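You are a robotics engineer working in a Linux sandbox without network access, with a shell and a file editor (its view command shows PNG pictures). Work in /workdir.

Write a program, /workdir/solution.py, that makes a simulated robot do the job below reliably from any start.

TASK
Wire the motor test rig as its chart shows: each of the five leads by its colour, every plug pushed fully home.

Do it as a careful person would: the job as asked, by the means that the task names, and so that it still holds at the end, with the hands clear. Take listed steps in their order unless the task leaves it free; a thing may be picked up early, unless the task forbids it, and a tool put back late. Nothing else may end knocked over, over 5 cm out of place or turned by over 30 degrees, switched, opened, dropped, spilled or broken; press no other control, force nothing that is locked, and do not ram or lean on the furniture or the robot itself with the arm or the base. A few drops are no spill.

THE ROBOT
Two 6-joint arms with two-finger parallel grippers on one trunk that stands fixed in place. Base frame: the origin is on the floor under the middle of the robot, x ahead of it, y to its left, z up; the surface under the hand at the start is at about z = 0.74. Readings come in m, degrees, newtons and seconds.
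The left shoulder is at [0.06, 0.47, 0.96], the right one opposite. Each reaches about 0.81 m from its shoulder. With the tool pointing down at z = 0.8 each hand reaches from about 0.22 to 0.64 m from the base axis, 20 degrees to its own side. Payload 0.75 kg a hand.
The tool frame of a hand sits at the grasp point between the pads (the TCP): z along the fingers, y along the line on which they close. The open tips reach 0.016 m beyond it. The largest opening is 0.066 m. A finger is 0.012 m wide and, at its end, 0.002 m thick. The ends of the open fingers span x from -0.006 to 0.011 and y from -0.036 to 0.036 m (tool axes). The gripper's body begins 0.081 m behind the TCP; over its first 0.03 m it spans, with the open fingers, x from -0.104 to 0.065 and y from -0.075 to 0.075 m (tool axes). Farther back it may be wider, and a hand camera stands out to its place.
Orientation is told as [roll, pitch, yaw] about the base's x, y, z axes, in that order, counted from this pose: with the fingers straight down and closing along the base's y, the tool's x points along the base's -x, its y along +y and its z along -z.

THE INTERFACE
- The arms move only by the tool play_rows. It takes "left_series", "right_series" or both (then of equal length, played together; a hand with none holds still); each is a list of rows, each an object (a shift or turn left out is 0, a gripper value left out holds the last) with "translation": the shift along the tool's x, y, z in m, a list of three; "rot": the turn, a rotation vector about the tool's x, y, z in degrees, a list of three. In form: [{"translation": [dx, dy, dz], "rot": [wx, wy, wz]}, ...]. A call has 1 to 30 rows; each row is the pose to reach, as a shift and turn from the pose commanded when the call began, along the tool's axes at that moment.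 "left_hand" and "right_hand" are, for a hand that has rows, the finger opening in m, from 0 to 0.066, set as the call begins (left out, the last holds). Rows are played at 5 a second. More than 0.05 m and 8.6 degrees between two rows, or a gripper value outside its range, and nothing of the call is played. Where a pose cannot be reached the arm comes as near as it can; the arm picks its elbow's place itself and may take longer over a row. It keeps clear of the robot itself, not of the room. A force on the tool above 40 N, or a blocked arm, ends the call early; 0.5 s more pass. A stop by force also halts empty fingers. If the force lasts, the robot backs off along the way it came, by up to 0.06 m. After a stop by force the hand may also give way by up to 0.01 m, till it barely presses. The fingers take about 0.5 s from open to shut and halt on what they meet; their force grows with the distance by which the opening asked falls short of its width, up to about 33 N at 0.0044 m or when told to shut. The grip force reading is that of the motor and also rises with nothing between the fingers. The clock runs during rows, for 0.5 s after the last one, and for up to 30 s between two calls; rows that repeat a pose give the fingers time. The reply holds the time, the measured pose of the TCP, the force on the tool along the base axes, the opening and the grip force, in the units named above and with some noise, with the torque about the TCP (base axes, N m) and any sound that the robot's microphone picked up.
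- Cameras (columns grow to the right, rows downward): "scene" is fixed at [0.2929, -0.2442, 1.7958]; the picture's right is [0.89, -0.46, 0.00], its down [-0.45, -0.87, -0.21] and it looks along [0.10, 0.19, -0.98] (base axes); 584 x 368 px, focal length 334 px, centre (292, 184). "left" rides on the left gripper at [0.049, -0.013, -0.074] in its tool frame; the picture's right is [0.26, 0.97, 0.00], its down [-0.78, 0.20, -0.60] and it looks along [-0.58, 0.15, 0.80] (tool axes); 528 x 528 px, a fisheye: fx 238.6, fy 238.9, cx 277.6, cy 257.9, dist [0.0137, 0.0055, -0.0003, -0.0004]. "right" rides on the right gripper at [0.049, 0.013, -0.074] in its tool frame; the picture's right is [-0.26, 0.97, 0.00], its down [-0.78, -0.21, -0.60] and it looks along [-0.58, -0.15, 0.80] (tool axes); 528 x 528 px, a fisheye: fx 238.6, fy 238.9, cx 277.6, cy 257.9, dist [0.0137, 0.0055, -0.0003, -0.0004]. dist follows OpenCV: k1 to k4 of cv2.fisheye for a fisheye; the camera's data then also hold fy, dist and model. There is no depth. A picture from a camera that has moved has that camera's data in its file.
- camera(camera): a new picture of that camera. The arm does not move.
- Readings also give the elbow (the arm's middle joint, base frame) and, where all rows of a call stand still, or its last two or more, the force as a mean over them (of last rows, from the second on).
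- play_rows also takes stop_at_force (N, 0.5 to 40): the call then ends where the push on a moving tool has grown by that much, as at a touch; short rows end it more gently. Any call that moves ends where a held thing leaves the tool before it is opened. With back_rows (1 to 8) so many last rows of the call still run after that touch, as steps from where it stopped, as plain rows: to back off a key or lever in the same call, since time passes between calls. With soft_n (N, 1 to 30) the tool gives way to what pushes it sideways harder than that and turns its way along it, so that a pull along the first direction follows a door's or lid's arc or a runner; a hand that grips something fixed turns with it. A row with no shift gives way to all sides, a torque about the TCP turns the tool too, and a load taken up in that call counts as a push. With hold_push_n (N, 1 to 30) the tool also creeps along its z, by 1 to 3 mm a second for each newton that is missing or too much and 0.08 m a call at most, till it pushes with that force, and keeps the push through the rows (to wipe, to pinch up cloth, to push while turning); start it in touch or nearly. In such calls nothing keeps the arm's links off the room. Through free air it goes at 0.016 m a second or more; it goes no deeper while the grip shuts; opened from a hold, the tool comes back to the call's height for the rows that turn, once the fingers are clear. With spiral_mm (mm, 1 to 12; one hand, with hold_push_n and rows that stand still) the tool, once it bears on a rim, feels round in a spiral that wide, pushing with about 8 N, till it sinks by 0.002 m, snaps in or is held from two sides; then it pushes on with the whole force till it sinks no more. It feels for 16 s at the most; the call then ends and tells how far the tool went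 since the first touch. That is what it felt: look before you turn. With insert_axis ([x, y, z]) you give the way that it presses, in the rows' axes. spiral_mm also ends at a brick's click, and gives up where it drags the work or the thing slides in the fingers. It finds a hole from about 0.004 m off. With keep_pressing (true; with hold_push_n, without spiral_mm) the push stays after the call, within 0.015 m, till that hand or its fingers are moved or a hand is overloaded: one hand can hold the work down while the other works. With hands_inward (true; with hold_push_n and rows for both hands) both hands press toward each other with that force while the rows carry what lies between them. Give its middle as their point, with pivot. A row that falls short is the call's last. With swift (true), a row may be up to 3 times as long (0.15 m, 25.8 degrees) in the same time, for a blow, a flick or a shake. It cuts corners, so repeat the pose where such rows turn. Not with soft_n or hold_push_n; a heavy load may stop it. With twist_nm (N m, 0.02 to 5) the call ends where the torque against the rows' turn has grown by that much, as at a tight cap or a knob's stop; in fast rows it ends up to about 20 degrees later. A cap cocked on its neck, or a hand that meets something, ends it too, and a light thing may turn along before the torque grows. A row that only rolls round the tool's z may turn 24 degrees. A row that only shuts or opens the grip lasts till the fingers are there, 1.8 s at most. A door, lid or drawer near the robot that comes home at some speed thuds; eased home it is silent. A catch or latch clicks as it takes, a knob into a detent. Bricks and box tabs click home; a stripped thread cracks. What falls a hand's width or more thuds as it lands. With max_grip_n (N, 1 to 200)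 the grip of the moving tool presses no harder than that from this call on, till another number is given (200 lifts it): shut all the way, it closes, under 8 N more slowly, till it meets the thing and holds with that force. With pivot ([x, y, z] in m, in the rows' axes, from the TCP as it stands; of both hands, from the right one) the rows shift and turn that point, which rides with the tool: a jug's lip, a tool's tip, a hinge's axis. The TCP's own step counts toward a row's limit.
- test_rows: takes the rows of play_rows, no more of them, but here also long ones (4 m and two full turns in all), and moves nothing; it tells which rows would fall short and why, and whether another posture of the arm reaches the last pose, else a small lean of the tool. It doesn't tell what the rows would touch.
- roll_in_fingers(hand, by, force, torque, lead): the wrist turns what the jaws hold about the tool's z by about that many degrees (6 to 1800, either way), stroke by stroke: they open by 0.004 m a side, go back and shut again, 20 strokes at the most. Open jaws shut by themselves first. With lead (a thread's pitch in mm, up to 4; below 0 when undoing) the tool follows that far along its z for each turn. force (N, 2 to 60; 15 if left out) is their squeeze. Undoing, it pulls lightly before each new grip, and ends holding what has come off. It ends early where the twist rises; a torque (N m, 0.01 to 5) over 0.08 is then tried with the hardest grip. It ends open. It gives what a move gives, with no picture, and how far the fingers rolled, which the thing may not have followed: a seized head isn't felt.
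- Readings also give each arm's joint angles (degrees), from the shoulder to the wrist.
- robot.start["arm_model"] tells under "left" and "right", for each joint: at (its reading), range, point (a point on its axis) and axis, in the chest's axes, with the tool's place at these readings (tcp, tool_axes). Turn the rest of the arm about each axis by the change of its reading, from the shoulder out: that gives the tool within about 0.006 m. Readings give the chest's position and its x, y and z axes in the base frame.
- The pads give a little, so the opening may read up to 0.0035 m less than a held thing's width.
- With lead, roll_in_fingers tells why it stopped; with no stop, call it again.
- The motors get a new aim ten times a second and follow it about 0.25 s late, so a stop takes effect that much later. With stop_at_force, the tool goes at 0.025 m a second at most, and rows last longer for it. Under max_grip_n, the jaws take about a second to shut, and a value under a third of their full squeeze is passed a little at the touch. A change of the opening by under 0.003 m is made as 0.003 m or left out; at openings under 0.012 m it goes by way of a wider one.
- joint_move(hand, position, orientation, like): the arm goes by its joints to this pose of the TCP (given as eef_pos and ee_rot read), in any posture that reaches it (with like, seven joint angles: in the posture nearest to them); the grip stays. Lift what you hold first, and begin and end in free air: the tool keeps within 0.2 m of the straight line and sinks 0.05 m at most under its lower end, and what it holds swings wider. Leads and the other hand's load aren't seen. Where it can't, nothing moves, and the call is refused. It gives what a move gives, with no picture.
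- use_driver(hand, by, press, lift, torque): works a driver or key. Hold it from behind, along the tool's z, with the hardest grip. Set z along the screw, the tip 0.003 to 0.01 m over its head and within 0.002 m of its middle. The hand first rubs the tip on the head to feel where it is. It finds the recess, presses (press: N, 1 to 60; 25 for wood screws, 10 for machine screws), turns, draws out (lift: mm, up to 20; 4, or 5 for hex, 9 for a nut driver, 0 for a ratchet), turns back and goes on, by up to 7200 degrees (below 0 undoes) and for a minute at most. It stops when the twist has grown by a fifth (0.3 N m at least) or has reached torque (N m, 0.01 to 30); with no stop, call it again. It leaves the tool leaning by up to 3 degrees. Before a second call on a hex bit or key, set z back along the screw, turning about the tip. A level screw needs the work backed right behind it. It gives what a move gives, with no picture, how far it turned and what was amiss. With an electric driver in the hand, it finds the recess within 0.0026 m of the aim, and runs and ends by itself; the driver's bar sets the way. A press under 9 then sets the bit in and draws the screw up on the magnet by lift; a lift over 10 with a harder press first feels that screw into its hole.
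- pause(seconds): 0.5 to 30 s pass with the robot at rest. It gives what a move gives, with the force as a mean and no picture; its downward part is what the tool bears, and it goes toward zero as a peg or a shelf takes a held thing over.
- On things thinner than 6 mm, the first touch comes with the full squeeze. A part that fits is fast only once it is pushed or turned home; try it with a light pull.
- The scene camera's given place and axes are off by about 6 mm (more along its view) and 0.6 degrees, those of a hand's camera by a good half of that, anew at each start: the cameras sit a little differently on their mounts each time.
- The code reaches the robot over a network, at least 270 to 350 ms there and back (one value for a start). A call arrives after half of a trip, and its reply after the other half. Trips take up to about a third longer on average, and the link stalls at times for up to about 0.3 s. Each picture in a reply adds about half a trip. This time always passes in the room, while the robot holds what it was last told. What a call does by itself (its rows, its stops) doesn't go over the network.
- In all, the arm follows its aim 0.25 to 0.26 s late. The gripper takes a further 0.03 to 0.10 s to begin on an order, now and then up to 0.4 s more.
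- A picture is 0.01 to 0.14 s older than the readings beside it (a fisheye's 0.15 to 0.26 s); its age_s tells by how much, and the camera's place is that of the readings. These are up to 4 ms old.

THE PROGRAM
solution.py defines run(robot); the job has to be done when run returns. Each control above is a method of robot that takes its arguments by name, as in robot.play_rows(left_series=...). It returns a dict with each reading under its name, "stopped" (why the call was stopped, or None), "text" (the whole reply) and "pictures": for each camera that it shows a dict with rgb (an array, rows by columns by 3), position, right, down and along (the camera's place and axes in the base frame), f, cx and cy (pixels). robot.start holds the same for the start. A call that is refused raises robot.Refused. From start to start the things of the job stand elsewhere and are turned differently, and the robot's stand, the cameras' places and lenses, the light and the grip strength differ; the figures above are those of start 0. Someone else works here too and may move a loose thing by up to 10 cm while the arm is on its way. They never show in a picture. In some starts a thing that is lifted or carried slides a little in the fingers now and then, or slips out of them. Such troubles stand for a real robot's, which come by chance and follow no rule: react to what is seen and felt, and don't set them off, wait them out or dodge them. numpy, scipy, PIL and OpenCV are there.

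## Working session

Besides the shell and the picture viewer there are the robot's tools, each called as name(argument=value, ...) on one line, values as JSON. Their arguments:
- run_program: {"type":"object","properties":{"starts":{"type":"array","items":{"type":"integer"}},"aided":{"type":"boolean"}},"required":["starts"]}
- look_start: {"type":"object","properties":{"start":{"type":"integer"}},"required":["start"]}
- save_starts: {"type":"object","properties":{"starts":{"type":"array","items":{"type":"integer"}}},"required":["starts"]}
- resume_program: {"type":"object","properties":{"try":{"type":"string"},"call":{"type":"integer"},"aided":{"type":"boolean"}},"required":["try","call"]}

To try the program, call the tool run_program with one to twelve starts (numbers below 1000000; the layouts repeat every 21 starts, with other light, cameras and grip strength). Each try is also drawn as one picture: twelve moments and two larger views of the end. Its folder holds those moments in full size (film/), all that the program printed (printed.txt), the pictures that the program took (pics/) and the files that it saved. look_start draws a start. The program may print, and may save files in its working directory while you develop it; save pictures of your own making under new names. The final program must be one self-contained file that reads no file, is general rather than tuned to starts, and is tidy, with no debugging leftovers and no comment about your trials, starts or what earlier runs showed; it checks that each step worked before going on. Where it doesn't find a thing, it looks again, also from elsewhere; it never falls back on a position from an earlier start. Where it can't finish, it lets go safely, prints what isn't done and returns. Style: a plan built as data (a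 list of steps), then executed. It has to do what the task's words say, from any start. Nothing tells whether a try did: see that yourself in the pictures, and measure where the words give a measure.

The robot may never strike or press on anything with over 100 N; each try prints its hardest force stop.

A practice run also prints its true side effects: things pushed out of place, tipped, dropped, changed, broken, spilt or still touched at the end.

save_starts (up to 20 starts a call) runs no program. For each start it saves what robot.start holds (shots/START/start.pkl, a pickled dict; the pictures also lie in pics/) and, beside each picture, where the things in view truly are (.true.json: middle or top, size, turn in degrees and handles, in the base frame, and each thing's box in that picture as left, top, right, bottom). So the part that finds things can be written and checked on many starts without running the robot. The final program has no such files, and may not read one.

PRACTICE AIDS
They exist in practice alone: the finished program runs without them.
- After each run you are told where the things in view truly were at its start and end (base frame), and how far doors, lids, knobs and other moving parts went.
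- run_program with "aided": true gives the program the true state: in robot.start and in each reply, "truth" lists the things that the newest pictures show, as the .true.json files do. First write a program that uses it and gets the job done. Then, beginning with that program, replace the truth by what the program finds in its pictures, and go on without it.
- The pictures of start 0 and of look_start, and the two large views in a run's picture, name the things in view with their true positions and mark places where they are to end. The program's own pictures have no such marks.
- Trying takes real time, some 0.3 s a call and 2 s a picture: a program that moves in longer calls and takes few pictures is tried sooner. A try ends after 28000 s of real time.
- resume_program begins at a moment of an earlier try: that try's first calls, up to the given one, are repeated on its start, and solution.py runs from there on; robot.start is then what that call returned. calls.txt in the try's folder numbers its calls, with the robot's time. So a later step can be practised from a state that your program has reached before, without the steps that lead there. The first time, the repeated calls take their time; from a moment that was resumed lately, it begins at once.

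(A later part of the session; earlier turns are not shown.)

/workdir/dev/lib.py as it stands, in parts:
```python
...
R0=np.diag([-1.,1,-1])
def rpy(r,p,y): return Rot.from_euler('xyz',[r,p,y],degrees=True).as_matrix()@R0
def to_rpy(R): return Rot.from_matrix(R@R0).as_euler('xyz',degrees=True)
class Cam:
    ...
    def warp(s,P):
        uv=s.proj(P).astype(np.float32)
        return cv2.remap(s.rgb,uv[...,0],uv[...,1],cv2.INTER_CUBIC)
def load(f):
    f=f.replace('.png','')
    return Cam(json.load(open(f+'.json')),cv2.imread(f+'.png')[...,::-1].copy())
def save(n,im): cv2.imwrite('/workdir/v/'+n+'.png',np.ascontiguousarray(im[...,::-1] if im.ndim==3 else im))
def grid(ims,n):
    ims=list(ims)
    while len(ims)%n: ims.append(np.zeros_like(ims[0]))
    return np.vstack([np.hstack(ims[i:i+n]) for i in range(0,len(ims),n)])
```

View /workdir/v/a.png

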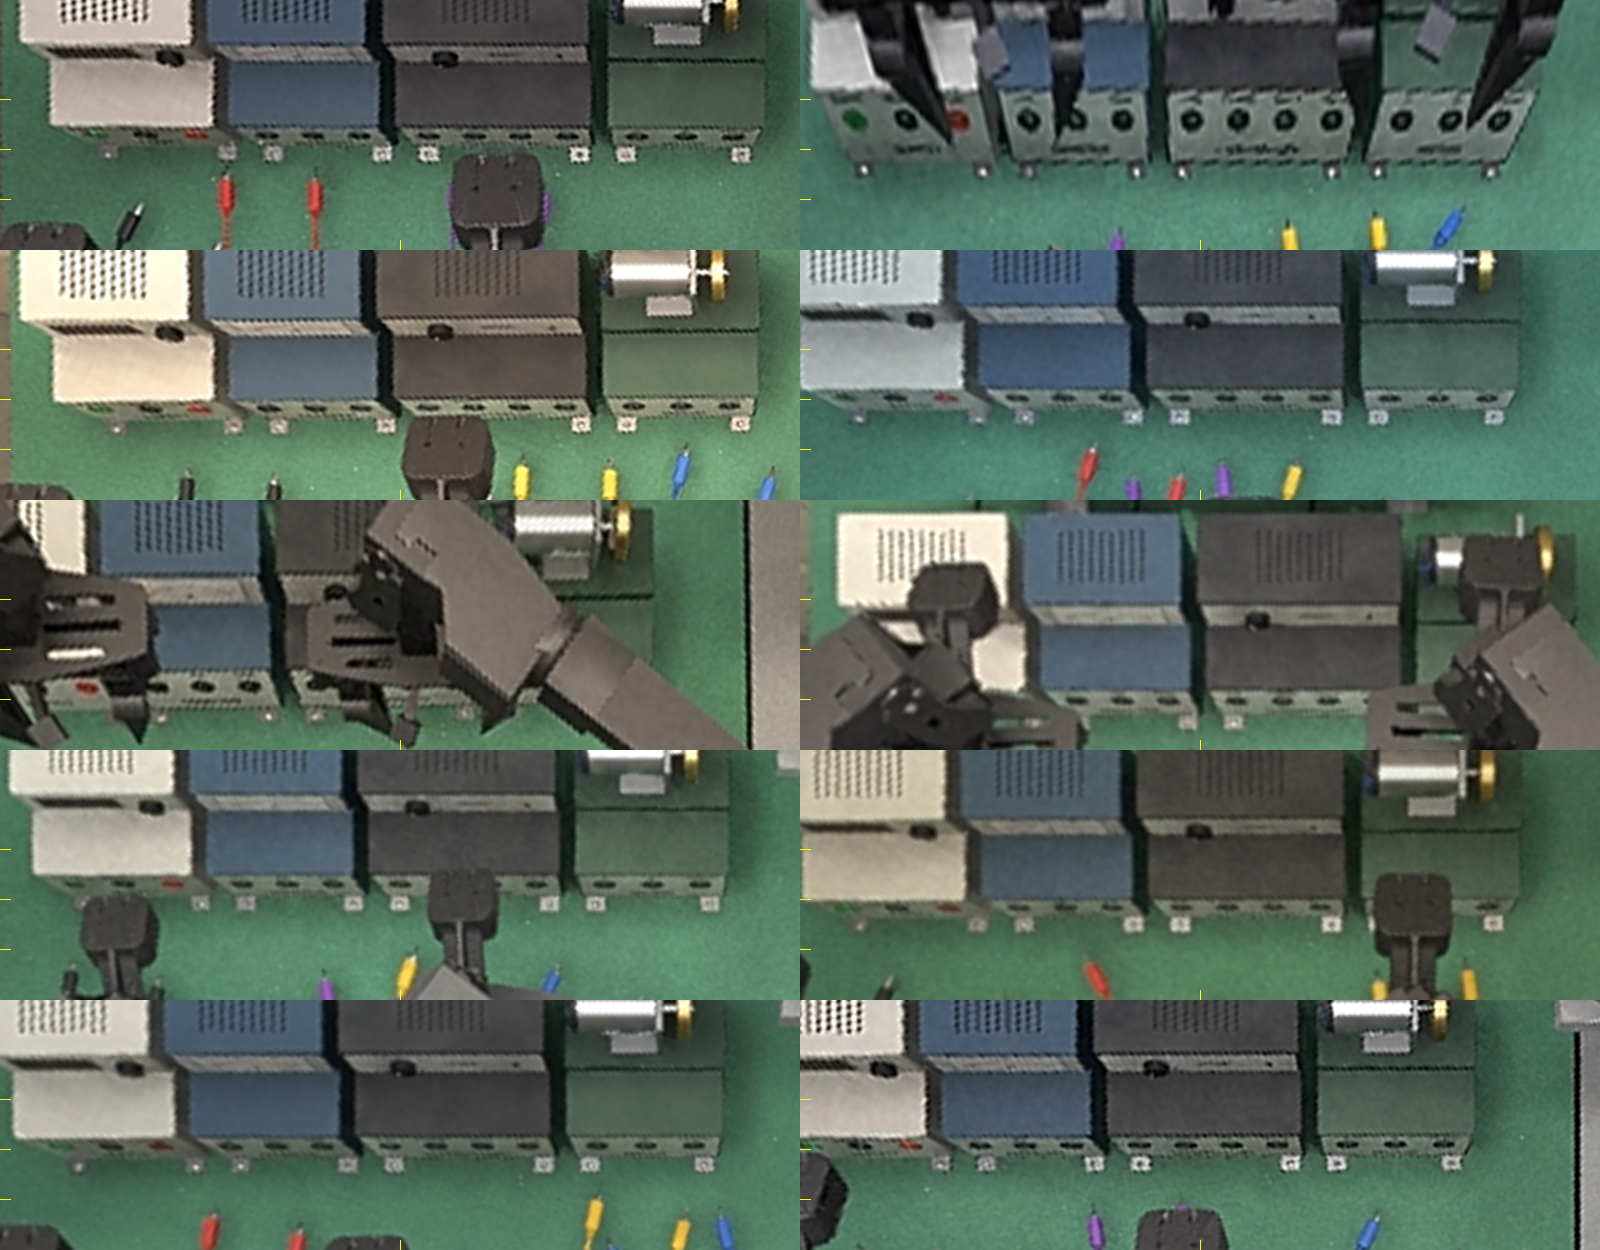

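```bash
cd /workdir; python3 -c "
import sys; sys.path.insert(0,'dev')
from lib import *
fs=sorted(glob.glob('runs/002_start0/pics/*_left.png'))[:7]+sorted(glob.glob('runs/002_start0/pics/*_right.png'))[:7]
ims=[]
for f in fs:
    c=load(f)
    Z,Y=np.meshgrid(np.arange(0.84,0.71,-0.001),np.arange(0.4,-0.4,-0.001),indexing='ij')
    im=c.warp(np.stack([Z*0+0.553,Y,Z],-1))
    im=np.clip(im*1.5,0,255).astype(np.uint8)
    for z in (0.74,0.8): cv2.line(im,(0,int((0.84-z)*1000)),(10,int((0.84-z)*1000)),(255,255,0),1)
    for y in range(0,800,100): cv2.line(im,(y,120),(y,130),(255,255,0),1)
    ims.append(im)
save('a',np.hstack([np.vstack(ims[:7]),np.vstack(ims[7:])]))
"
```

```text
(no output)
```

View /workdir/v/a.png

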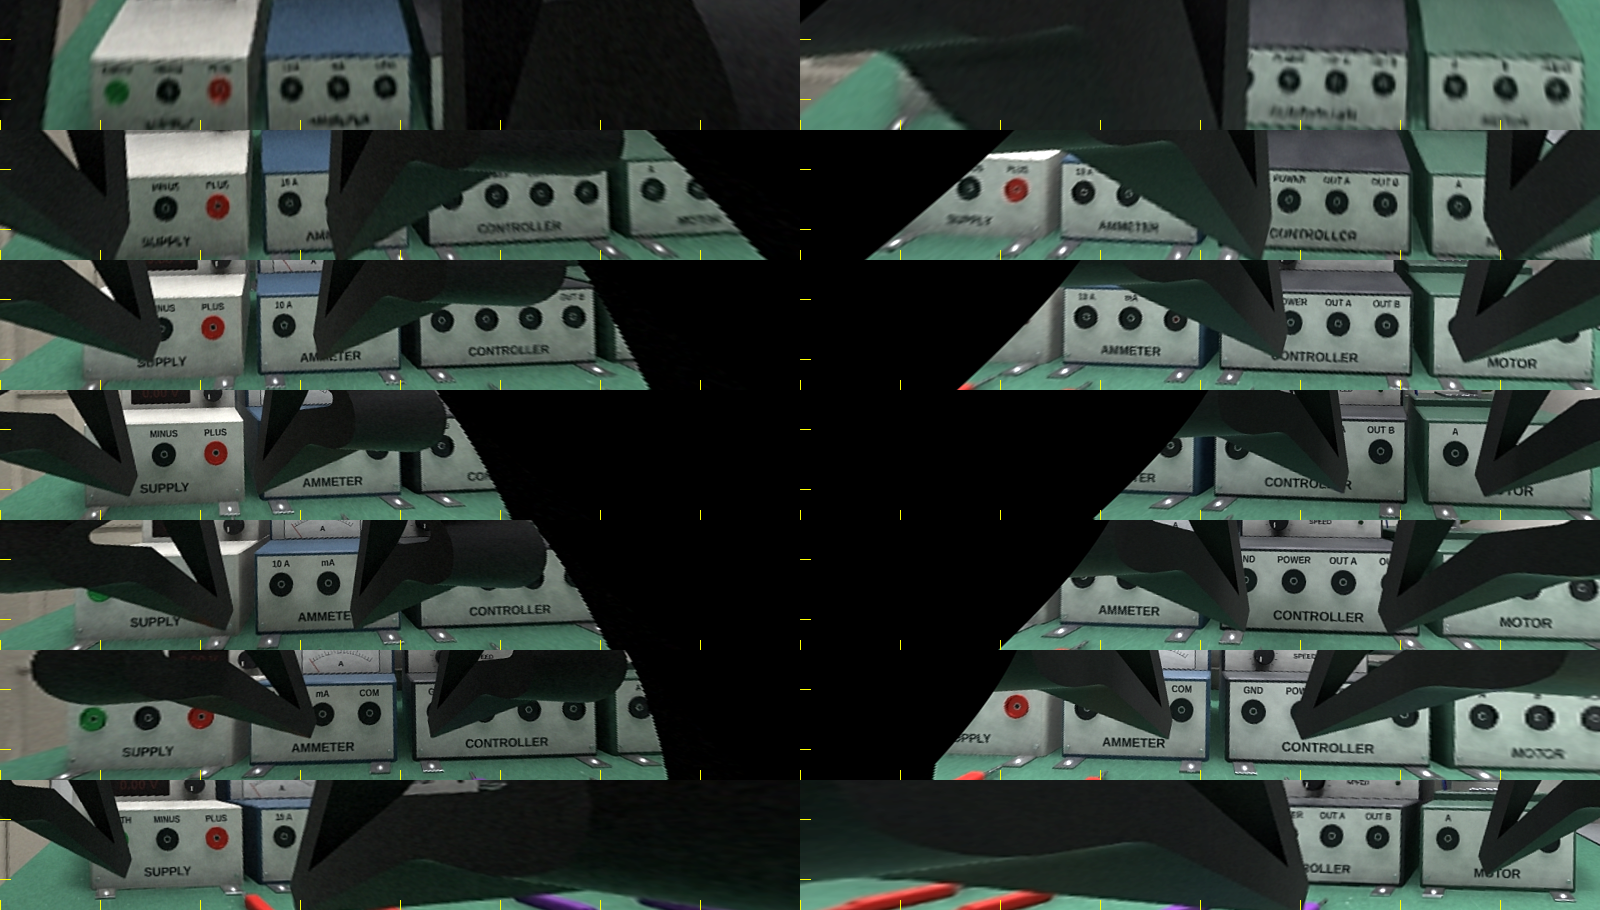

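```bash
cd /workdir; python3 -c "
import sys; sys.path.insert(0,'dev')
from lib import *
ims=[]
for f,y0 in [('007_left',0.335),('012_left',0.17),('027_right',0.0),('034_right',-0.19)]:
    c=load('runs/002_start0/pics/'+f)
    Z,Y=np.meshgrid(np.arange(0.83,0.715,-0.00025),y0-np.arange(800)*0.00025,indexing='ij')
    im=c.warp(np.stack([Z*0+0.553,Y,Z],-1))
    im=np.clip(im*1.7,0,255).astype(np.uint8)
    ims.append(im)
a=grid(ims,2)
c=load('runs/002_start0/pics/007_left'); b1=cv2.resize(np.clip(c.rgb[0:100,250:360]*2.5,0,255).astype(np.uint8),(533,480),interpolation=cv2.INTER_CUBIC)
c=load('runs/002_start0/pics/034_right'); b2=cv2.resize(np.clip(c.rgb[40:140,280:390]*1.4,0,255).astype(np.uint8),(533,480),interpolation=cv2.INTER_CUBIC)
c=load('runs/002_start0/pics/012_left'); b3=cv2.resize(np.clip(c.rgb[120:220,350:460]*1.6,0,255).astype(np.uint8),(534,480),interpolation=cv2.INTER_CUBIC)
save('a',np.vstack([a,np.hstack([b1,b2,b3])]))
"
```

```text
(no output)
```

View /workdir/v/a.png

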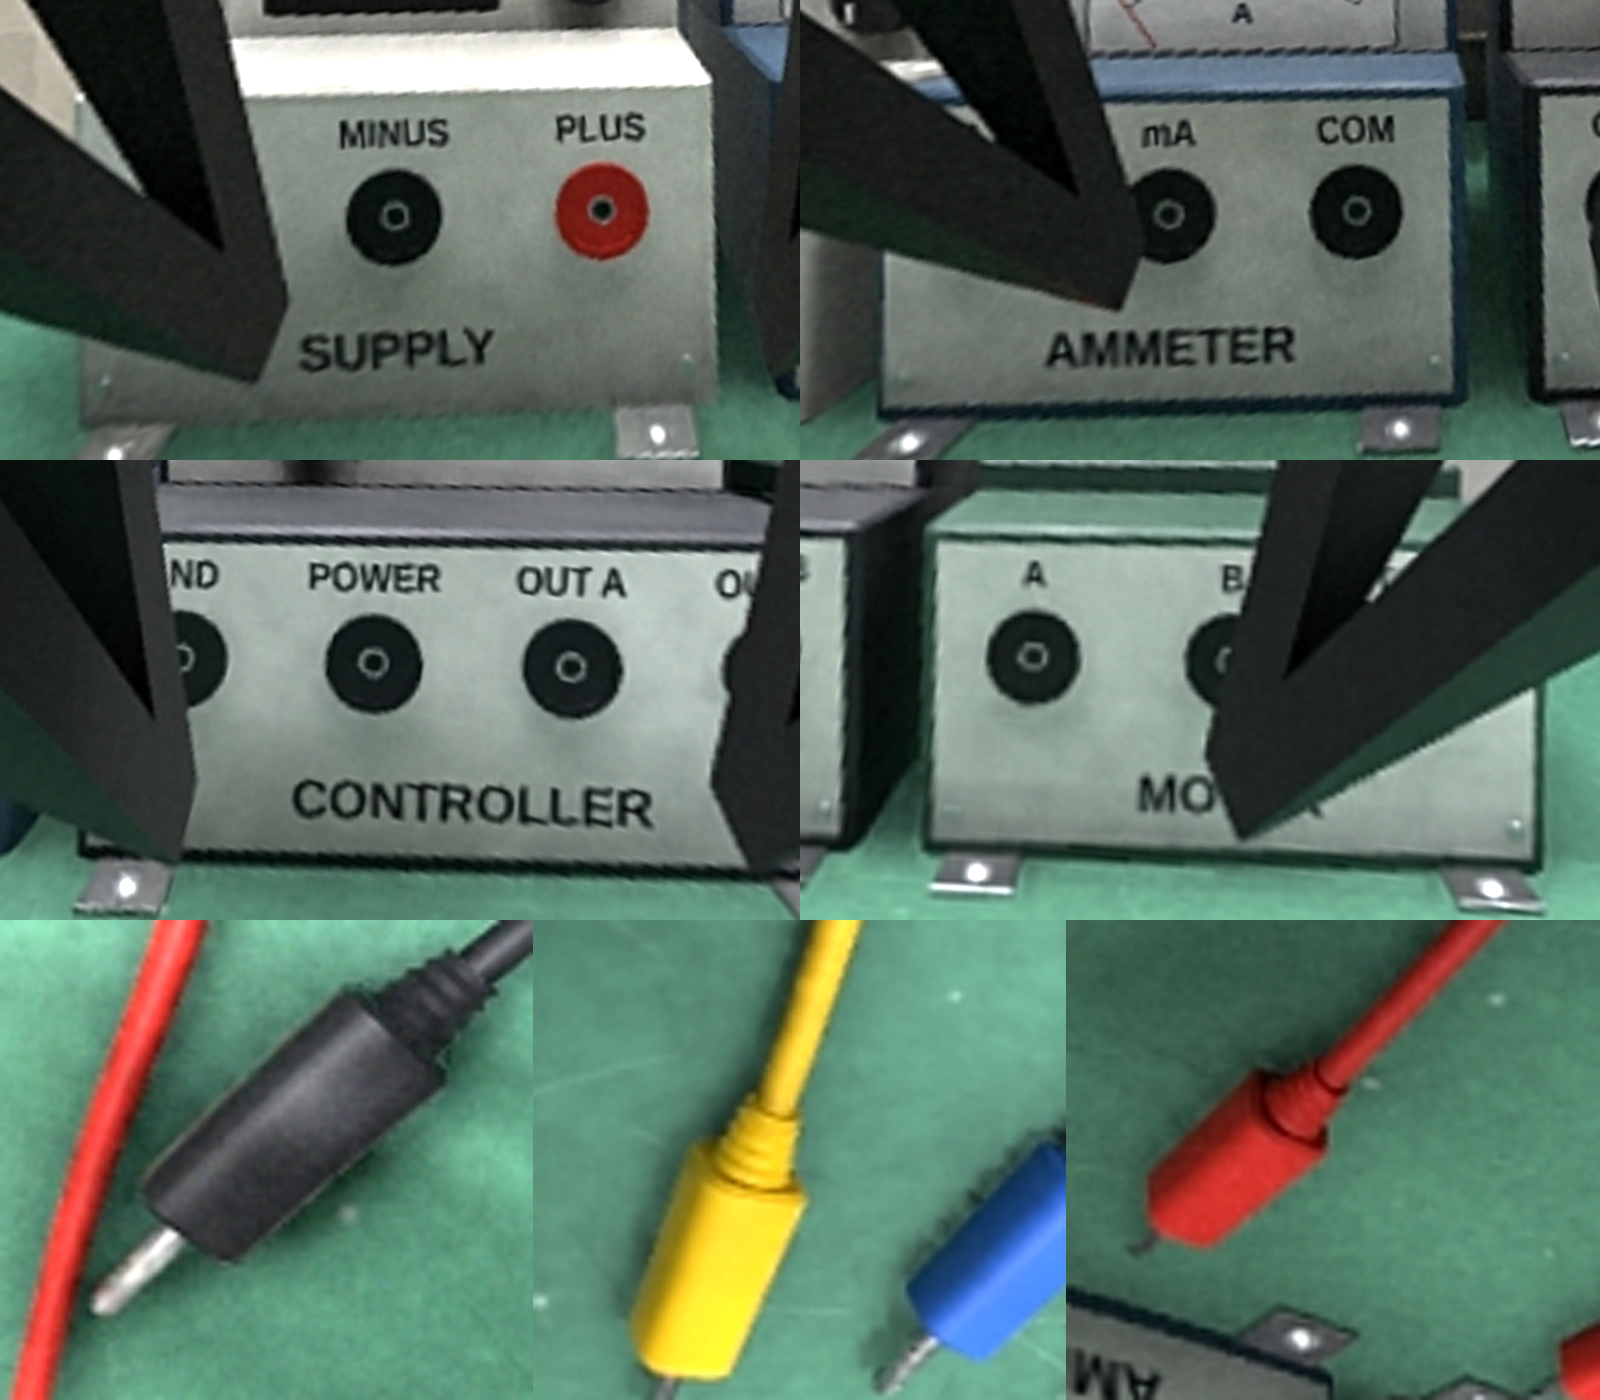

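```bash
cd /workdir; cat >> dev/lib.py <<'EOF'

def rot(axis,a):
    return Rot.from_rotvec(np.asarray(axis,float)*a).as_matrix()
class Kin:
    """6-joint arm from arm_model; q in degrees, without the dummy joint."""
    IDX=[0,1,3,4,5,6]
    def __init__(s,start,h):
        m=start['arm_model'][h]; i=s.IDX
        s.at=np.array(m['at'])[i]; s.ax=np.array(m['axis'])[i]; s.ax/=np.linalg.norm(s.ax,axis=1,keepdims=True)
        s.pt=np.array(m['point'])[i]+[0,0,0.96]; s.rng=np.array(m['range'])[i]
        s.tcp=np.array(m['tcp'])+[0,0,0.96]; u,_,vt=np.linalg.svd(np.array(m['tool_axes']).T); s.Rt=u@vt
    def fk(s,q,full=False):
        R=np.eye(3);t=np.zeros(3);A=[];P=[]
        for a,p,d in zip(s.ax,s.pt,np.radians(np.asarray(q)-s.at)):
            A.append(R@a);P.append(R@p+t)
            Q=rot(a,d); t=t+R@(p-Q@p); R=R@Q
        if full: return R@s.tcp+t,R@s.Rt,np.array(A),np.array(P)
        return R@s.tcp+t,R@s.Rt
EOF
python3 -c "
import sys; sys.path.insert(0,'dev')
from lib import *
for i in (0,1,2):
  s=pickle.load(open(f'shots/{i}/start.pkl','rb'))
  for h in ('left','right'):
    k=Kin(s,h)
    p,R,A,P=k.fk(np.zeros(6),True)
    print(h,p,R.ravel());print(A.ravel());print(P.ravel())
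    c=Cam(s['pictures'][h]); Rt=rpy(*s[h+'_ee_rot']); print('cam',Rt.T@(c.p-s[h+'_eef_pos']),(Rt.T@c.R).T.ravel())
"
```

```text
left [0.1193 0.4699 1.7597] [ 1.      0.0008 -0.0009 -0.0008  1.      0.      0.0009 -0.      1.    ]
[ 0.      0.     -1.      0.      1.      0.      0.      1.      0.     -0.     -0.     -1.      0.0001  1.     -0.      0.      0.     -1.    ]
[0.06   0.47   0.9119 0.06   0.47   0.96   0.1195 0.47   1.26   0.1195 0.47   1.46   0.1195 0.47   1.56   0.1195 0.47   1.6647]
cam [ 0.0482 -0.0128 -0.0751] [ 0.255   0.9669  0.0003 -0.7756  0.2047 -0.5971 -0.5775  0.152   0.8021]
right [ 0.1195 -0.4699  1.7597] [ 1.     -0.0009 -0.0008  0.0009  1.     -0.      0.0008  0.      1.    ]
[ 0.      0.      1.     -0.      1.      0.     -0.      1.     -0.     -0.0001  0.      1.     -0.0001  1.      0.     -0.     -0.      1.    ]
[ 0.06   -0.47    0.912   0.06   -0.47    0.96    0.1196 -0.47    1.26    0.1196 -0.47    1.4599  0.1196 -0.47    1.56    0.1196 -0.47    1.6647]
cam [ 0.0497  0.0134 -0.0736] [-0.2568  0.9665 -0.     -0.7755 -0.2061 -0.5968 -0.5768 -0.1533  0.8024]
left [0.1195 0.4699 1.7596] [ 1.      0.0007 -0.0008 -0.0007  1.      0.      0.0008 -0.      1.    ]
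[ 0.      0.     -1.     -0.0001  1.      0.     -0.0001  1.     -0.     -0.0001  0.     -1.     -0.0001  1.      0.      0.     -0.     -1.    ]
[0.06   0.47   0.9119 0.06   0.47   0.96   0.1196 0.47   1.26   0.1196 0.47   1.46   0.1196 0.47   1.5599 0.1196 0.47   1.6646]
cam [ 0.0489 -0.013  -0.0747] [ 0.2562  0.9666 -0.0004 -0.7748  0.2051 -0.598  -0.5779  0.1535  0.8015]
right [ 0.1195 -0.47    1.7597] [ 1.     -0.0009 -0.0007  0.0009  1.      0.      0.0007 -0.      1.    ]
[ 0.      0.      1.      0.0001  1.      0.      0.0001  1.      0.     -0.      0.      1.     -0.      1.      0.      0.0001 -0.      1.    ]
[ 0.06   -0.47    0.912   0.06   -0.47    0.96    0.1195 -0.47    1.26    0.1195 -0.47    1.46    0.1195 -0.47    1.56    0.1195 -0.47    1.6647]
cam [ 0.0475  0.0137 -0.0733] [-0.2553  0.9669 -0.0008 -0.7754 -0.2052 -0.5972 -0.5776 -0.1519  0.8021]
left [0.1196 0.47   1.7597] [ 1.      0.0007 -0.0007 -0.0007  1.      0.      0.0007 -0.      1.    ]
[ 0.      0.     -1.     -0.      1.      0.     -0.      1.      0.     -0.0001  0.     -1.     -0.0001  1.      0.0001 -0.      0.     -1.    ]
[0.06   0.47   0.9119 0.06   0.47   0.96   0.1196 0.47   1.26   0.1196 0.47   1.46   0.1196 0.47   1.56   0.1197 0.47   1.6647]
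cam [ 0.0489 -0.0129 -0.0749] [ 0.2557  0.9668  0.0007 -0.7752  0.2055 -0.5974 -0.5776  0.1522  0.802 ]
right [ 0.1194 -0.47    1.7597] [ 1.     -0.0006 -0.0009  0.0006  1.      0.      0.0009 -0.      1.    ]
[ 0.      0.      1.      0.0001  1.      0.      0.0001  1.      0.     -0.      0.      1.      0.0001  1.      0.     -0.     -0.      1.    ]
[ 0.06   -0.47    0.912   0.06   -0.47    0.96    0.1195 -0.47    1.26    0.1196 -0.47    1.46    0.1195 -0.47    1.56    0.1194 -0.47    1.6648]
cam [ 0.0476  0.0122 -0.0736] [-0.2554  0.9668 -0.0009 -0.7749 -0.2053 -0.5978 -0.5782 -0.1519  0.8017]
```

```bash
cd /workdir; cat >> dev/lib.py <<'EOF'

def Rz(a): c,s=np.cos(a),np.sin(a); return np.array([[c,-s,0],[s,c,0],[0,0,1.]])
def Ry(a): c,s=np.cos(a),np.sin(a); return np.array([[c,0,s],[0,1,0],[-s,0,c]])
def Rx(a): c,s=np.cos(a),np.sin(a); return np.array([[1,0,0],[0,c,-s],[0,s,c]])
UP=np.hypot(0.0595,0.3); UA=np.arctan2(0.0595,0.3); FORE=0.3; HAND=0.1997
LIM=np.radians([[-175,175],[-104,70],[2,178],[-175,175],[-105,126],[-175,175]])
def fk(h,q):
    s=-1 if h=='left' else 1
    B=Rz(s*q[0]); R=B@Ry(q[1]+q[2])@Rz(s*q[3])@Ry(q[4])@Rz(s*q[5])
    w=np.array([0.06,-0.47*s,0.96])+B@(Ry(q[1])@[0.0595,0,0.3]+Ry(q[1]+q[2])@[0,0,FORE])
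    return w+HAND*R[:,2],R
def ik(h,p,R):
    s=-1 if h=='left' else 1
    w=p-HAND*R[:,2]-[0.06,-0.47*s,0.96]; d=np.linalg.norm(w)
    if d>UP+FORE-0.004: return None
    az=np.arctan2(w[1],w[0]); a=np.arctan2(np.hypot(w[0],w[1]),w[2])
    u=a-np.arccos((UP**2+d*d-FORE**2)/(2*UP*d)); f=a+np.arccos((FORE**2+d*d-UP**2)/(2*FORE*d))
    M=(Rz(az)@Ry(f)).T@R
    q=np.array([s*az,u-UA,f-u+UA,s*np.arctan2(M[1,2],M[0,2]),np.arccos(np.clip(M[2,2],-1,1)),s*np.arctan2(M[2,1],-M[2,0])])
    return q if np.all(q>LIM[:,0]) and np.all(q<LIM[:,1]) else None
def toolR(yaw,tilt,roll=0):
    return Rz(np.radians(yaw))@Rx(np.radians(roll))@Ry(-np.radians(tilt))@R0
class Mover:
    def __init__(s,robot):
        s.robot=robot; s.last=robot.start; s.cmd={}; s.log=[]
    def pose(s,h): return np.array(s.last[h+'_eef_pos']),rpy(*s.last[h+'_ee_rot'])
    def note(s,h,r,tag=''):
        s.last=r; s.log.append(dict(h=h,tag=tag,cmd=s.cmd.get(h),r={k:v for k,v in r.items() if k!='pictures'})); return r
    def sync(s,h,p,R):
        r=s.robot.joint_move(hand=h,position=[float(v) for v in p],orientation=[float(v) for v in to_rpy(R)])
        s.cmd[h]=(np.array(p,float),R); return s.note(h,r,'sync')
    def rows(s,h,poses,tag='',**kw):
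        p0,Ra=s.cmd[h]
        rows=[dict(translation=[float(v) for v in Ra.T@(p-p0)],rot=[float(v) for v in Rot.from_matrix(Ra.T@R).as_rotvec(degrees=True)]) for p,R in poses]
        r=s.robot.play_rows(**{h+'_series':rows},**kw)
        s.cmd[h]=poses[-1]
        extra=[l for l in r['text'].split('\n') if not l.startswith(('left','right','chest','clock'))]
        if extra or r['stopped']: print('  NOTE',r['stopped'],extra)
        return s.note(h,r,tag)
    def go(s,h,p,R,hold=2,**kw):
        p=np.array(p,float); qa=ik(h,*s.cmd[h]); qb=ik(h,p,R)
        for n in range(2,200):
            P=[fk(h,qa+(qb-qa)*i/n) for i in range(n+1)]
            if all(np.linalg.norm(a[0]-b[0])<0.035 and Rot.from_matrix(a[1].T@b[1]).magnitude()<0.12 for a,b in zip(P,P[1:])) and np.abs(qb-qa).max()/n<0.2: break
        P=P[1:]+[P[-1]]*hold
        while P:
            r=s.rows(h,P[:30],**kw); P=P[30:]
        return r
    def line(s,h,p,R=None,step=0.01,hold=2,**kw):
        p=np.array(p,float); p0,Ra=s.cmd[h]; R=Ra if R is None else R
        w=Rot.from_matrix(Ra.T@R).as_rotvec(); n=int(max(1,np.ceil(np.linalg.norm(p-p0)/step),np.ceil(np.linalg.norm(w)/0.1)))
        P=[(p0+(p-p0)*i/n,Ra@Rot.from_rotvec(w*i/n).as_matrix()) for i in range(1,n+1)]
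        return s.rows(h,P+[P[-1]]*hold,**kw)
    def pic(s,c,tag=''):
        r=s.robot.camera(camera=c); s.log.append(dict(h=c,tag='pic'+tag,pic=r['pictures'][c],truth=r.get('truth'),r={k:v for k,v in s.last.items() if k!='pictures'},cmd=s.cmd.get(c)))
        return r
    def dump(s): pickle.dump(s.log,open('log.pkl','wb'))
EOF
cat > solution.py <<'EOF'
import sys; sys.path.insert(0,'/workdir/dev')
from lib import *
def run(robot):
    m=Mover(robot); rng=np.random.default_rng(1)
    try:
        for h,s in (('left',1),('right',-1)):
            m.sync(h,[0.30,0.36*s,1.0],toolR(0,0))
        m.pic('scene')
        for h,s in (('left',1),('right',-1)):
            n=0
            m.go(h,[0.38,0.2*s,0.92],toolR(0,30)); m.pic(h)
            while n<24:
                p=np.array([rng.uniform(0.36,0.46),s*rng.uniform(-0.03,0.33),rng.uniform(0.815,0.92)])
                R=toolR(rng.uniform(-25,25),rng.uniform(20,50),-s*rng.uniform(-10,25))
                q=ik(h,p,R)
                if q is None or q[4]<0.3 or abs(q[3])>2.0 or q[1]>1.1: continue
                qa=ik(h,*m.cmd[h])
                if min(fk(h,qa+(q-qa)*t)[0][2] for t in np.linspace(0,1,20))<0.81 or max(fk(h,qa+(q-qa)*t)[0][0] for t in np.linspace(0,1,20))>0.47: continue
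                m.go(h,p,R); m.pic(h); n+=1
            m.go(h,[0.42,0.12*s,0.88],toolR(0,30,-10*s))
            m.go(h,[0.46,0.12*s,0.83],toolR(0,30,-10*s))
            for ax in range(3):
                for d in [1]*4+[-1]*8+[1]*6:
                    p=m.cmd[h][0].copy(); p[ax]+=0.002*d
                    m.line(h,p,hold=1,tag=f'step{ax}')
            for i in range(3):
                r=robot.pause(seconds=2); m.note(h,r,'pause')
            for o in (0.04,0.025,0.012,0.0,0.066):
                m.rows(h,[m.cmd[h]]*3,**{h+'_hand':o}); m.pic(h,'open')
            m.go(h,[0.30,0.36*s,1.0],toolR(0,0))
    finally: m.dump()
EOF
```

```text
(no output)
```

run_program(starts=[0,3], aided=true)

```text
start 0: the program ran to its end; ended at 348 s after 243 calls; force stops 0; side effects: none; picture: runs/003_start0/film.png
truly, at the start (base frame, m): red test lead middle [0.371, 0.125, 0.742]; red test plug middle [0.494, 0.167, 0.746], turned 89.0 degrees; red test plug middle [0.492, 0.079, 0.746], turned 89.0 degrees; yellow test lead middle [0.277, -0.172, 0.743]; yellow test plug middle [0.39, -0.125, 0.746], turned 87.0 degrees; yellow test plug middle [0.406, -0.212, 0.746], turned 92.0 degrees; black test lead middle [0.333, 0.279, 0.742]; black test plug middle [0.461, 0.262, 0.746], turned 63.0 degrees; black test plug middle [0.421, 0.184, 0.746], turned 63.0 degrees; blue test lead middle [0.266, -0.186, 0.744]; blue test plug middle [0.395, -0.177, 0.746], turned 77.0 degrees; blue test plug middle [0.371, -0.261, 0.746], turned 77.0 degrees; purple test lead middle [0.365, -0.097, 0.742]; purple test plug middle [0.482, -0.146, 0.746], turned 86.0 degrees
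truly, at the end (base frame, m): red test lead middle [0.371, 0.125, 0.742]; red test plug middle [0.494, 0.167, 0.746], turned 89.0 degrees; red test plug middle [0.492, 0.079, 0.746], turned 89.0 degrees; yellow test lead middle [0.277, -0.172, 0.743]; yellow test plug middle [0.39, -0.125, 0.746], turned 87.0 degrees; yellow test plug middle [0.406, -0.212, 0.746], turned 92.0 degrees; black test lead middle [0.333, 0.279, 0.742]; black test plug middle [0.461, 0.262, 0.746], turned 63.0 degrees; black test plug middle [0.421, 0.184, 0.746], turned 63.0 degrees; blue test lead middle [0.266, -0.186, 0.744]; blue test plug middle [0.395, -0.177, 0.746], turned 77.0 degrees; blue test plug middle [0.371, -0.261, 0.746], turned 77.0 degrees; purple test lead middle [0.365, -0.097, 0.742]; purple test plug middle [0.492, -0.059, 0.746], turned 88.0 degrees; purple test plug middle [0.482, -0.146, 0.746], turned 86.0 degrees

start 3: the program ran to its end; ended at 337 s after 243 calls; force stops 0; side effects: none; picture: runs/003_start3/film.png
truly, at the start (base frame, m): red test lead middle [0.307, 0.1, 0.743]; red test plug middle [0.378, 0.206, 0.746], turned 125.0 degrees; red test plug middle [0.432, 0.136, 0.747], turned 124.0 degrees; yellow test lead middle [0.339, -0.145, 0.742]; yellow test plug middle [0.456, -0.089, 0.746], turned 96.0 degrees; yellow test plug middle [0.464, -0.176, 0.746], turned 95.0 degrees; black test lead middle [0.278, 0.306, 0.742]; black test plug middle [0.398, 0.354, 0.746], turned 92.0 degrees; black test plug middle [0.401, 0.266, 0.746], turned 92.0 degrees; blue test lead middle [0.354, -0.208, 0.745]; blue test plug middle [0.474, -0.25, 0.746], turned 53.0 degrees; blue test plug middle [0.424, -0.32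, 0.746], turned 50.0 degrees; purple test lead middle [0.32, 0.076, 0.745]; purple test plug middle [0.449, 0.083, 0.746], turned 77.0 degrees; purple test plug middle [0.426, 0.0, 0.746], turned 71.0 degrees
truly, at the end (base frame, m): red test lead middle [0.307, 0.1, 0.743]; red test plug middle [0.378, 0.206, 0.746], turned 125.0 degrees; red test plug middle [0.432, 0.136, 0.747], turned 124.0 degrees; yellow test lead middle [0.339, -0.145, 0.742]; yellow test plug middle [0.456, -0.089, 0.746], turned 96.0 degrees; yellow test plug middle [0.464, -0.176, 0.746], turned 95.0 degrees; black test lead middle [0.278, 0.306, 0.742]; black test plug middle [0.398, 0.354, 0.746], turned 92.0 degrees; black test plug middle [0.401, 0.266, 0.746], turned 92.0 degrees; blue test lead middle [0.354, -0.208, 0.745]; blue test plug middle [0.474, -0.25, 0.746], turned 53.0 degrees; blue test plug middle [0.424, -0.32, 0.746], turned 50.0 degrees; purple test lead middle [0.32, 0.076, 0.745]; purple test plug middle [0.449, 0.083, 0.746], turned 77.0 degrees; purple test plug middle [0.426, 0.0, 0.746], turned 71.0 degrees
an, tilt: [11.3, 53.2]']
  NOTE None ['head pan, tilt: [11.3, 53.2]']
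  NOTE None ['head pan, tilt: [11.3, 53.2]']
  NOTE None ['head pan, tilt: [11.3, 53.2]']
  NOTE None ['head pan, tilt: [11.3, 53.2]']
  NOTE None ['head pan, tilt: [11.3, 53.2]']
  NOTE None ['head pan, tilt: [11.3, 53.2]']
  NOTE None ['head pan, tilt: [11.3, 53.2]']
  NOTE None ['head pan, tilt: [11.3, 53.2]']
  NOTE None ['head pan, tilt: [11.3, 53.2]']
  NOTE None ['head pan, tilt: [11.3, 53.2]']
  NOTE None ['head pan, tilt: [11.3, 53.2]']
  NOTE None ['head pan, tilt: [11.3, 53.2]']
  NOTE None ['head pan, tilt: [11.3, 53.2]']
  NOTE None ['head pan, tilt: [11.3, 53.2]']
  NOTE None ['head pan, tilt: [11.3, 53.2]']
  NOTE None ['head pan, tilt: [11.3, 53.2]']
  NOTE None ['head pan, tilt: [11.3, 53.2]']
  NOTE None ['head pan, tilt: [11.3, 53.2]']
  NOTE None ['head pan, tilt: [11.3, 53.2]']
  NOTE None ['head pan, tilt: [11.3, 53.2]']
  NOTE None ['head pan, tilt: [11.3, 53.2]']
  NOTE None ['head pan, tilt: [11.3, 53.2]']
  NOTE None ['head pan, tilt: [11.3, 53.2]']
  NOTE None ['head pan, tilt: [11.3, 53.2]']
  NOTE None ['head pan, tilt: [11.3, 53.2]']
  NOTE None ['head pan, tilt: [11.3, 53.2]']
  NOTE None ['head pan, tilt: [11.3, 53.2]']
  NOTE None ['head pan, tilt: [11.3, 53.2]']
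  NOTE None ['head pan, tilt: [11.3, 53.2]']
  NOTE None ['head pan, tilt: [11.3, 53.2]']
  NOTE None ['head pan, tilt: [11.3, 53.2]']
  NOTE None ['head pan, tilt: [11.3, 53.2]']
  NOTE None ['head pan, tilt: [11.3, 53.2]']
  NOTE None ['head pan, tilt: [11.3, 53.2]']
  NOTE None ['head pan, tilt: [11.3, 53.2]']
  NOTE None ['head pan, tilt: [11.3, 53.2]']
  NOTE None ['head pan, tilt: [11.3, 53.2]']
  NOTE None ['head pan, tilt: [11.3, 53.2]']
  NOTE None ['head pan, tilt: [11.3, 53.2]']
  NOTE None ['head pan, tilt: [11.3, 53.2]']
  NOTE None ['head pan, tilt: [11.3, 53.2]']
  NOTE None ['head pan, tilt: [11.3, 53.2]']
  NOTE None ['head pan, tilt: [11.3, 53.2]']
  NOTE None ['head pan, tilt: [11.3, 53.2]']
  NOTE None ['head pan, tilt: [11.3, 53.2]']
  NOTE None ['head pan, tilt: [11.3, 53.2]']
  NOTE None ['head pan, tilt: [11.3, 53.2]']
  NOTE None ['head pan, tilt: [11.3, 53.2]']
  NOTE None ['head pan, tilt: [11.3, 53.2]']
  NOTE None ['head pan, tilt: [11.3, 53.2]']
  NOTE None ['head pan, tilt: [11.3, 53.2]']
  NOTE None ['head pan, tilt: [11.3, 53.2]']
  NOTE None ['head pan, tilt: [11.3, 53.2]']
  NOTE None ['head pan, tilt: [11.3, 53.2]']
  NOTE None ['head pan, tilt: [11.3, 53.2]']
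```

```bash
cd /workdir; grep -v "head pan, tilt: .11.3, 53.2.'\]" runs/003_start*/printed.txt | head; python3 -c "
import sys; sys.path.insert(0,'dev')
from lib import *
np.set_printoptions(precision=2)
log=pickle.load(open('runs/003_start0/log.pkl','rb'))
for e in log:
    if e['h']=='left' and (e['tag'].startswith('step') or e['tag']=='pause'):
        r=e['r'];h='left';p,R=np.array(r[h+'_eef_pos']),rpy(*r[h+'_ee_rot'])
        qc=ik(h,*e['cmd']); q=ik(h,p,R)
        print(e['tag'],'cmd',(e['cmd'][0]-[.46,.12,.83])*1000,'got',(p-[.46,.12,.83])*1000,'dq',np.degrees(q-qc),'F',r[h+'_contact_force'])
"
```

```text
step0 cmd [ 2. -0.  0.] got [-2.9  3.1 -6.8] dq [ 0.19  0.22  0.89 -0.28 -0.06  0.53] F [-2.3, 1.7, 1.4]
step0 cmd [ 4. -0.  0.] got [-0.9  2.7 -6.8] dq [ 0.21  0.24  0.86 -0.3  -0.1   0.65] F [-2.4, 1.9, 1.3]
step0 cmd [ 6. -0.  0.] got [ 1.6  1.9 -6.6] dq [ 0.18  0.31  0.7  -0.07 -0.17  0.32] F [-2.4, 3.2, 0.9]
step0 cmd [ 8. -0.  0.] got [ 3.2  3.2 -7.4] dq [ 0.13  0.25  0.99 -0.34 -0.28  0.57] F [-3.0, 2.8, 1.7]
step0 cmd [ 6. -0.  0.] got [ 3.5  3.2 -7.3] dq [-0.05  0.48  0.54 -0.13 -0.15  0.42] F [0.7, -0.1, 0.5]
step0 cmd [ 4. -0.  0.] got [ 2.8  3.  -7.7] dq [-0.17  0.67  0.31 -0.01 -0.22  0.3 ] F [1.8, -1.2, 0.6]
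step0 cmd [ 2. -0.  0.] got [ 0.3  3.2 -9.2] dq [-0.08  0.86  0.27 -0.25 -0.04  0.37] F [0.7, 0.0, -0.7]
step0 cmd [ 0. -0.  0.] got [-0.7  2.6 -9.7] dq [-0.13  1.09 -0.05 -0.05  0.02 -0.04] F [1.8, -1.1, -0.8]
step0 cmd [-2. -0.  0.] got [ -4.3   4.  -12.8] dq [-0.06  1.28  0.23 -0.31  0.05  0.32] F [3.1, -2.5, -1.3]
step0 cmd [-4. -0.  0.] got [ -6.1   4.3 -14. ] dq [-0.14  1.46  0.09  0.06  0.12 -0.02] F [2.6, -2.7, -1.0]
step0 cmd [-6. -0.  0.] got [ -7.9   4.2 -14.6] dq [-0.12  1.6  -0.02 -0.01  0.2   0.06] F [2.9, -2.0, -1.4]
step0 cmd [-8. -0.  0.] got [ -9.9   4.9 -16.3] dq [-0.14  1.82 -0.09 -0.02  0.33  0.03] F [2.5, -3.4, -1.5]
step0 cmd [-6. -0.  0.] got [-10.1   4.9 -16.2] dq [ 0.05  1.58  0.34 -0.29  0.23  0.39] F [1.4, -2.0, -1.3]
step0 cmd [-4. -0.  0.] got [-10.2   4.7 -16.1] dq [ 0.24  1.35  0.74 -0.48  0.08  0.59] F [-0.5, 0.1, -1.6]
step0 cmd [-2. -0.  0.] got [ -7.9   4.9 -14.3] dq [ 0.19  1.1   0.82 -0.44  0.09  0.45] F [-0.8, 1.7, -1.5]
step0 cmd [ 0. -0.  0.] got [ -5.1   4.3 -12.5] dq [ 0.13  0.95  0.71 -0.26  0.06  0.15] F [-2.5, 1.3, -0.8]
step0 cmd [ 2. -0.  0.] got [ -2.6   3.8 -10.7] dq [ 0.14  0.75  0.75 -0.48 -0.06  0.44] F [-2.5, 2.0, -0.5]
step0 cmd [ 4. -0.  0.] got [-0.9  3.3 -9.2] dq [ 0.17  0.54  0.8  -0.28 -0.07  0.34] F [-2.5, 1.5, -0.3]
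step1 cmd [4. 2. 0.] got [-0.2  4.1 -9.1] dq [ 0.24  0.76  0.35 -0.14  0.25  0.22] F [-1.0, 0.7, -0.4]
step1 cmd [4. 4. 0.] got [ 0.8  5.  -9. ] dq [ 0.25  0.92  0.07 -0.18  0.23  0.21] F [1.3, -1.3, -0.1]
step1 cmd [4. 6. 0.] got [  0.9   6.9 -10.6] dq [ 0.27  1.19 -0.08 -0.23  0.31  0.4 ] F [2.1, -2.3, -0.5]
step1 cmd [4. 8. 0.] got [  0.4   9.9 -12.5] dq [ 0.22  1.34 -0.   -0.16  0.34  0.39] F [1.3, -2.0, -0.3]
step1 cmd [4. 6. 0.] got [  0.4  10.  -12.4] dq [ 0.03  1.11  0.41 -0.23  0.11  0.34] F [1.0, -1.8, -0.3]
step1 cmd [4. 4. 0.] got [  1.1   9.6 -11.7] dq [-0.16  0.94  0.55 -0.14  0.09  0.17] F [-1.9, 1.2, -0.3]
step1 cmd [4. 2. 0.] got [ 1.3  7.4 -9.9] dq [-0.16  0.68  0.69 -0.31 -0.05  0.26] F [-0.5, 2.6, -0.6]
step1 cmd [ 4. -0.  0.] got [ 1.4  4.6 -8. ] dq [-0.13  0.48  0.67 -0.18 -0.07  0.1 ] F [-3.2, 2.0, 0.3]
step1 cmd [ 4. -2.  0.] got [ 1.3  2.2 -6.5] dq [-0.06  0.31  0.68 -0.25  0.01  0.25] F [-3.5, 2.3, 0.3]
step1 cmd [ 4. -4.  0.] got [ 1.5  0.5 -7.4] dq [-0.09  0.41  0.68 -0.33 -0.04  0.23] F [-3.0, 3.4, 0.8]
step1 cmd [ 4. -6.  0.] got [ 1.6 -1.4 -7.9] dq [-0.13  0.45  0.72 -0.33 -0.17  0.13] F [-2.0, 3.1, 0.5]
step1 cmd [ 4. -8.  0.] got [ 1.7 -3.7 -7.5] dq [-0.11  0.45  0.63 -0.23 -0.08  0.04] F [-2.5, 2.8, 0.5]
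step1 cmd [ 4. -6.  0.] got [ 1.8 -3.8 -7.6] dq [ 0.08  0.71  0.16 -0.19  0.22  0.2 ] F [-0.9, 0.9, 0.6]
step1 cmd [ 4. -4.  0.] got [ 1.7 -3.7 -7.8] dq [ 0.26  0.93 -0.2  -0.15  0.42  0.28] F [1.3, -1.4, 0.4]
step1 cmd [ 4. -2.  0.] got [  0.7  -1.2 -10.3] dq [ 0.29  1.13 -0.08 -0.15  0.36  0.34] F [2.2, -2.7, -0.3]
step1 cmd [ 4. -0.  0.] got [  0.    1.6 -12.8] dq [ 0.28  1.36 -0.01 -0.1   0.36  0.22] F [2.2, -3.0, -0.3]
step1 cmd [4. 2. 0.] got [ -0.1   4.2 -14.4] dq [ 0.23  1.52  0.04 -0.15  0.29  0.3 ] F [1.7, -3.2, -0.7]
step1 cmd [4. 4. 0.] got [ -0.6   6.6 -16.2] dq [ 0.25  1.72 -0.   -0.03  0.41  0.28] F [3.1, -3.6, -2.9]
step2 cmd [4. 4. 2.] got [ -0.4   7.1 -16.1] dq [ 0.17  1.92  0.09 -0.24  0.15  0.3 ] F [1.6, -2.6, -2.7]
step2 cmd [4. 4. 4.] got [ -0.4   6.8 -15.4] dq [ 0.17  2.07  0.14 -0.39 -0.12  0.48] F [2.6, -2.4, -3.1]
step2 cmd [4. 4. 6.] got [ -0.3   6.9 -12.6] dq [ 0.15  1.92  0.27 -0.51 -0.23  0.55] F [2.9, -3.7, -1.6]
step2 cmd [4. 4. 8.] got [ -0.5   7.3 -11.8] dq [ 0.13  2.03  0.31 -0.49 -0.24  0.58] F [2.6, -3.1, -2.1]
step2 cmd [4. 4. 6.] got [ -0.5   7.4 -11.5] dq [ 0.15  1.77  0.24 -0.22  0.08  0.34] F [2.0, -2.3, -2.2]
step2 cmd [4. 4. 4.] got [ -0.4   7.4 -11.3] dq [ 0.15  1.5   0.24 -0.09  0.24  0.06] F [1.4, -2.1, -1.0]
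step2 cmd [4. 4. 2.] got [  0.4   6.7 -10.6] dq [ 0.14  1.26  0.15 -0.1   0.26  0.12] F [1.7, -0.8, -0.7]
step2 cmd [4. 4. 0.] got [  0.8   6.4 -10.2] dq [ 0.13  0.98  0.2  -0.16  0.2   0.06] F [0.6, -2.7, -0.2]
step2 cmd [ 4.  4. -2.] got [  1.2   6.1 -10. ] dq [ 0.11  0.73  0.18 -0.02  0.23 -0.08] F [1.4, -1.6, 0.7]
step2 cmd [ 4.  4. -4.] got [  1.1   6.3 -10.5] dq [ 0.12  0.5   0.3  -0.12  0.25  0.06] F [0.7, -1.5, 1.3]
step2 cmd [ 4.  4. -6.] got [  1.7   6.  -10.5] dq [ 0.08  0.31  0.25  0.02  0.26 -0.09] F [-0.7, -1.4, 1.1]
step2 cmd [ 4.  4. -8.] got [  1.7   5.7 -11.7] dq [ 0.13  0.22  0.27 -0.16  0.26  0.15] F [0.0, -0.1, 1.7]
step2 cmd [ 4.  4. -6.] got [  1.4   5.8 -12.1] dq [ 0.09  0.46  0.37 -0.25 -0.05  0.23] F [-0.1, 0.3, 0.1]
step2 cmd [ 4.  4. -4.] got [  1.1   6.2 -12.1] dq [ 0.1   0.68  0.38 -0.34 -0.06  0.31] F [0.3, -0.3, 0.0]
step2 cmd [ 4.  4. -2.] got [  0.7   6.6 -12.4] dq [ 0.1   0.91  0.47 -0.52 -0.2   0.57] F [0.2, -0.9, -0.4]
step2 cmd [4. 4. 0.] got [  0.3   7.2 -13.2] dq [ 0.07  1.21  0.46 -0.45 -0.21  0.42] F [1.3, -0.5, -0.9]
step2 cmd [4. 4. 2.] got [ -0.8   8.4 -13.7] dq [ 0.08  1.4   0.55 -0.28 -0.02  0.31] F [-0.1, 0.7, -1.9]
step2 cmd [4. 4. 4.] got [ -1.1   8.6 -13.6] dq [ 0.05  1.58  0.62 -0.26 -0.2   0.18] F [0.1, -0.2, -1.7]
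pause cmd [4. 4. 4.] got [ -0.9   8.4 -12.6] dq [ 0.07  1.51  0.5  -0.13  0.    0.12] F [0.8, -0.6, -2.0]
pause cmd [4. 4. 4.] got [ -0.4   8.4 -12. ] dq [ 0.03  1.45  0.52 -0.21 -0.1   0.12] F [0.5, -2.3, -2.6]
pause cmd [4. 4. 4.] got [ -0.4   8.3 -11.4] dq [ 0.05  1.4   0.46 -0.17  0.04  0.17] F [1.3, -1.5, -1.5]
```

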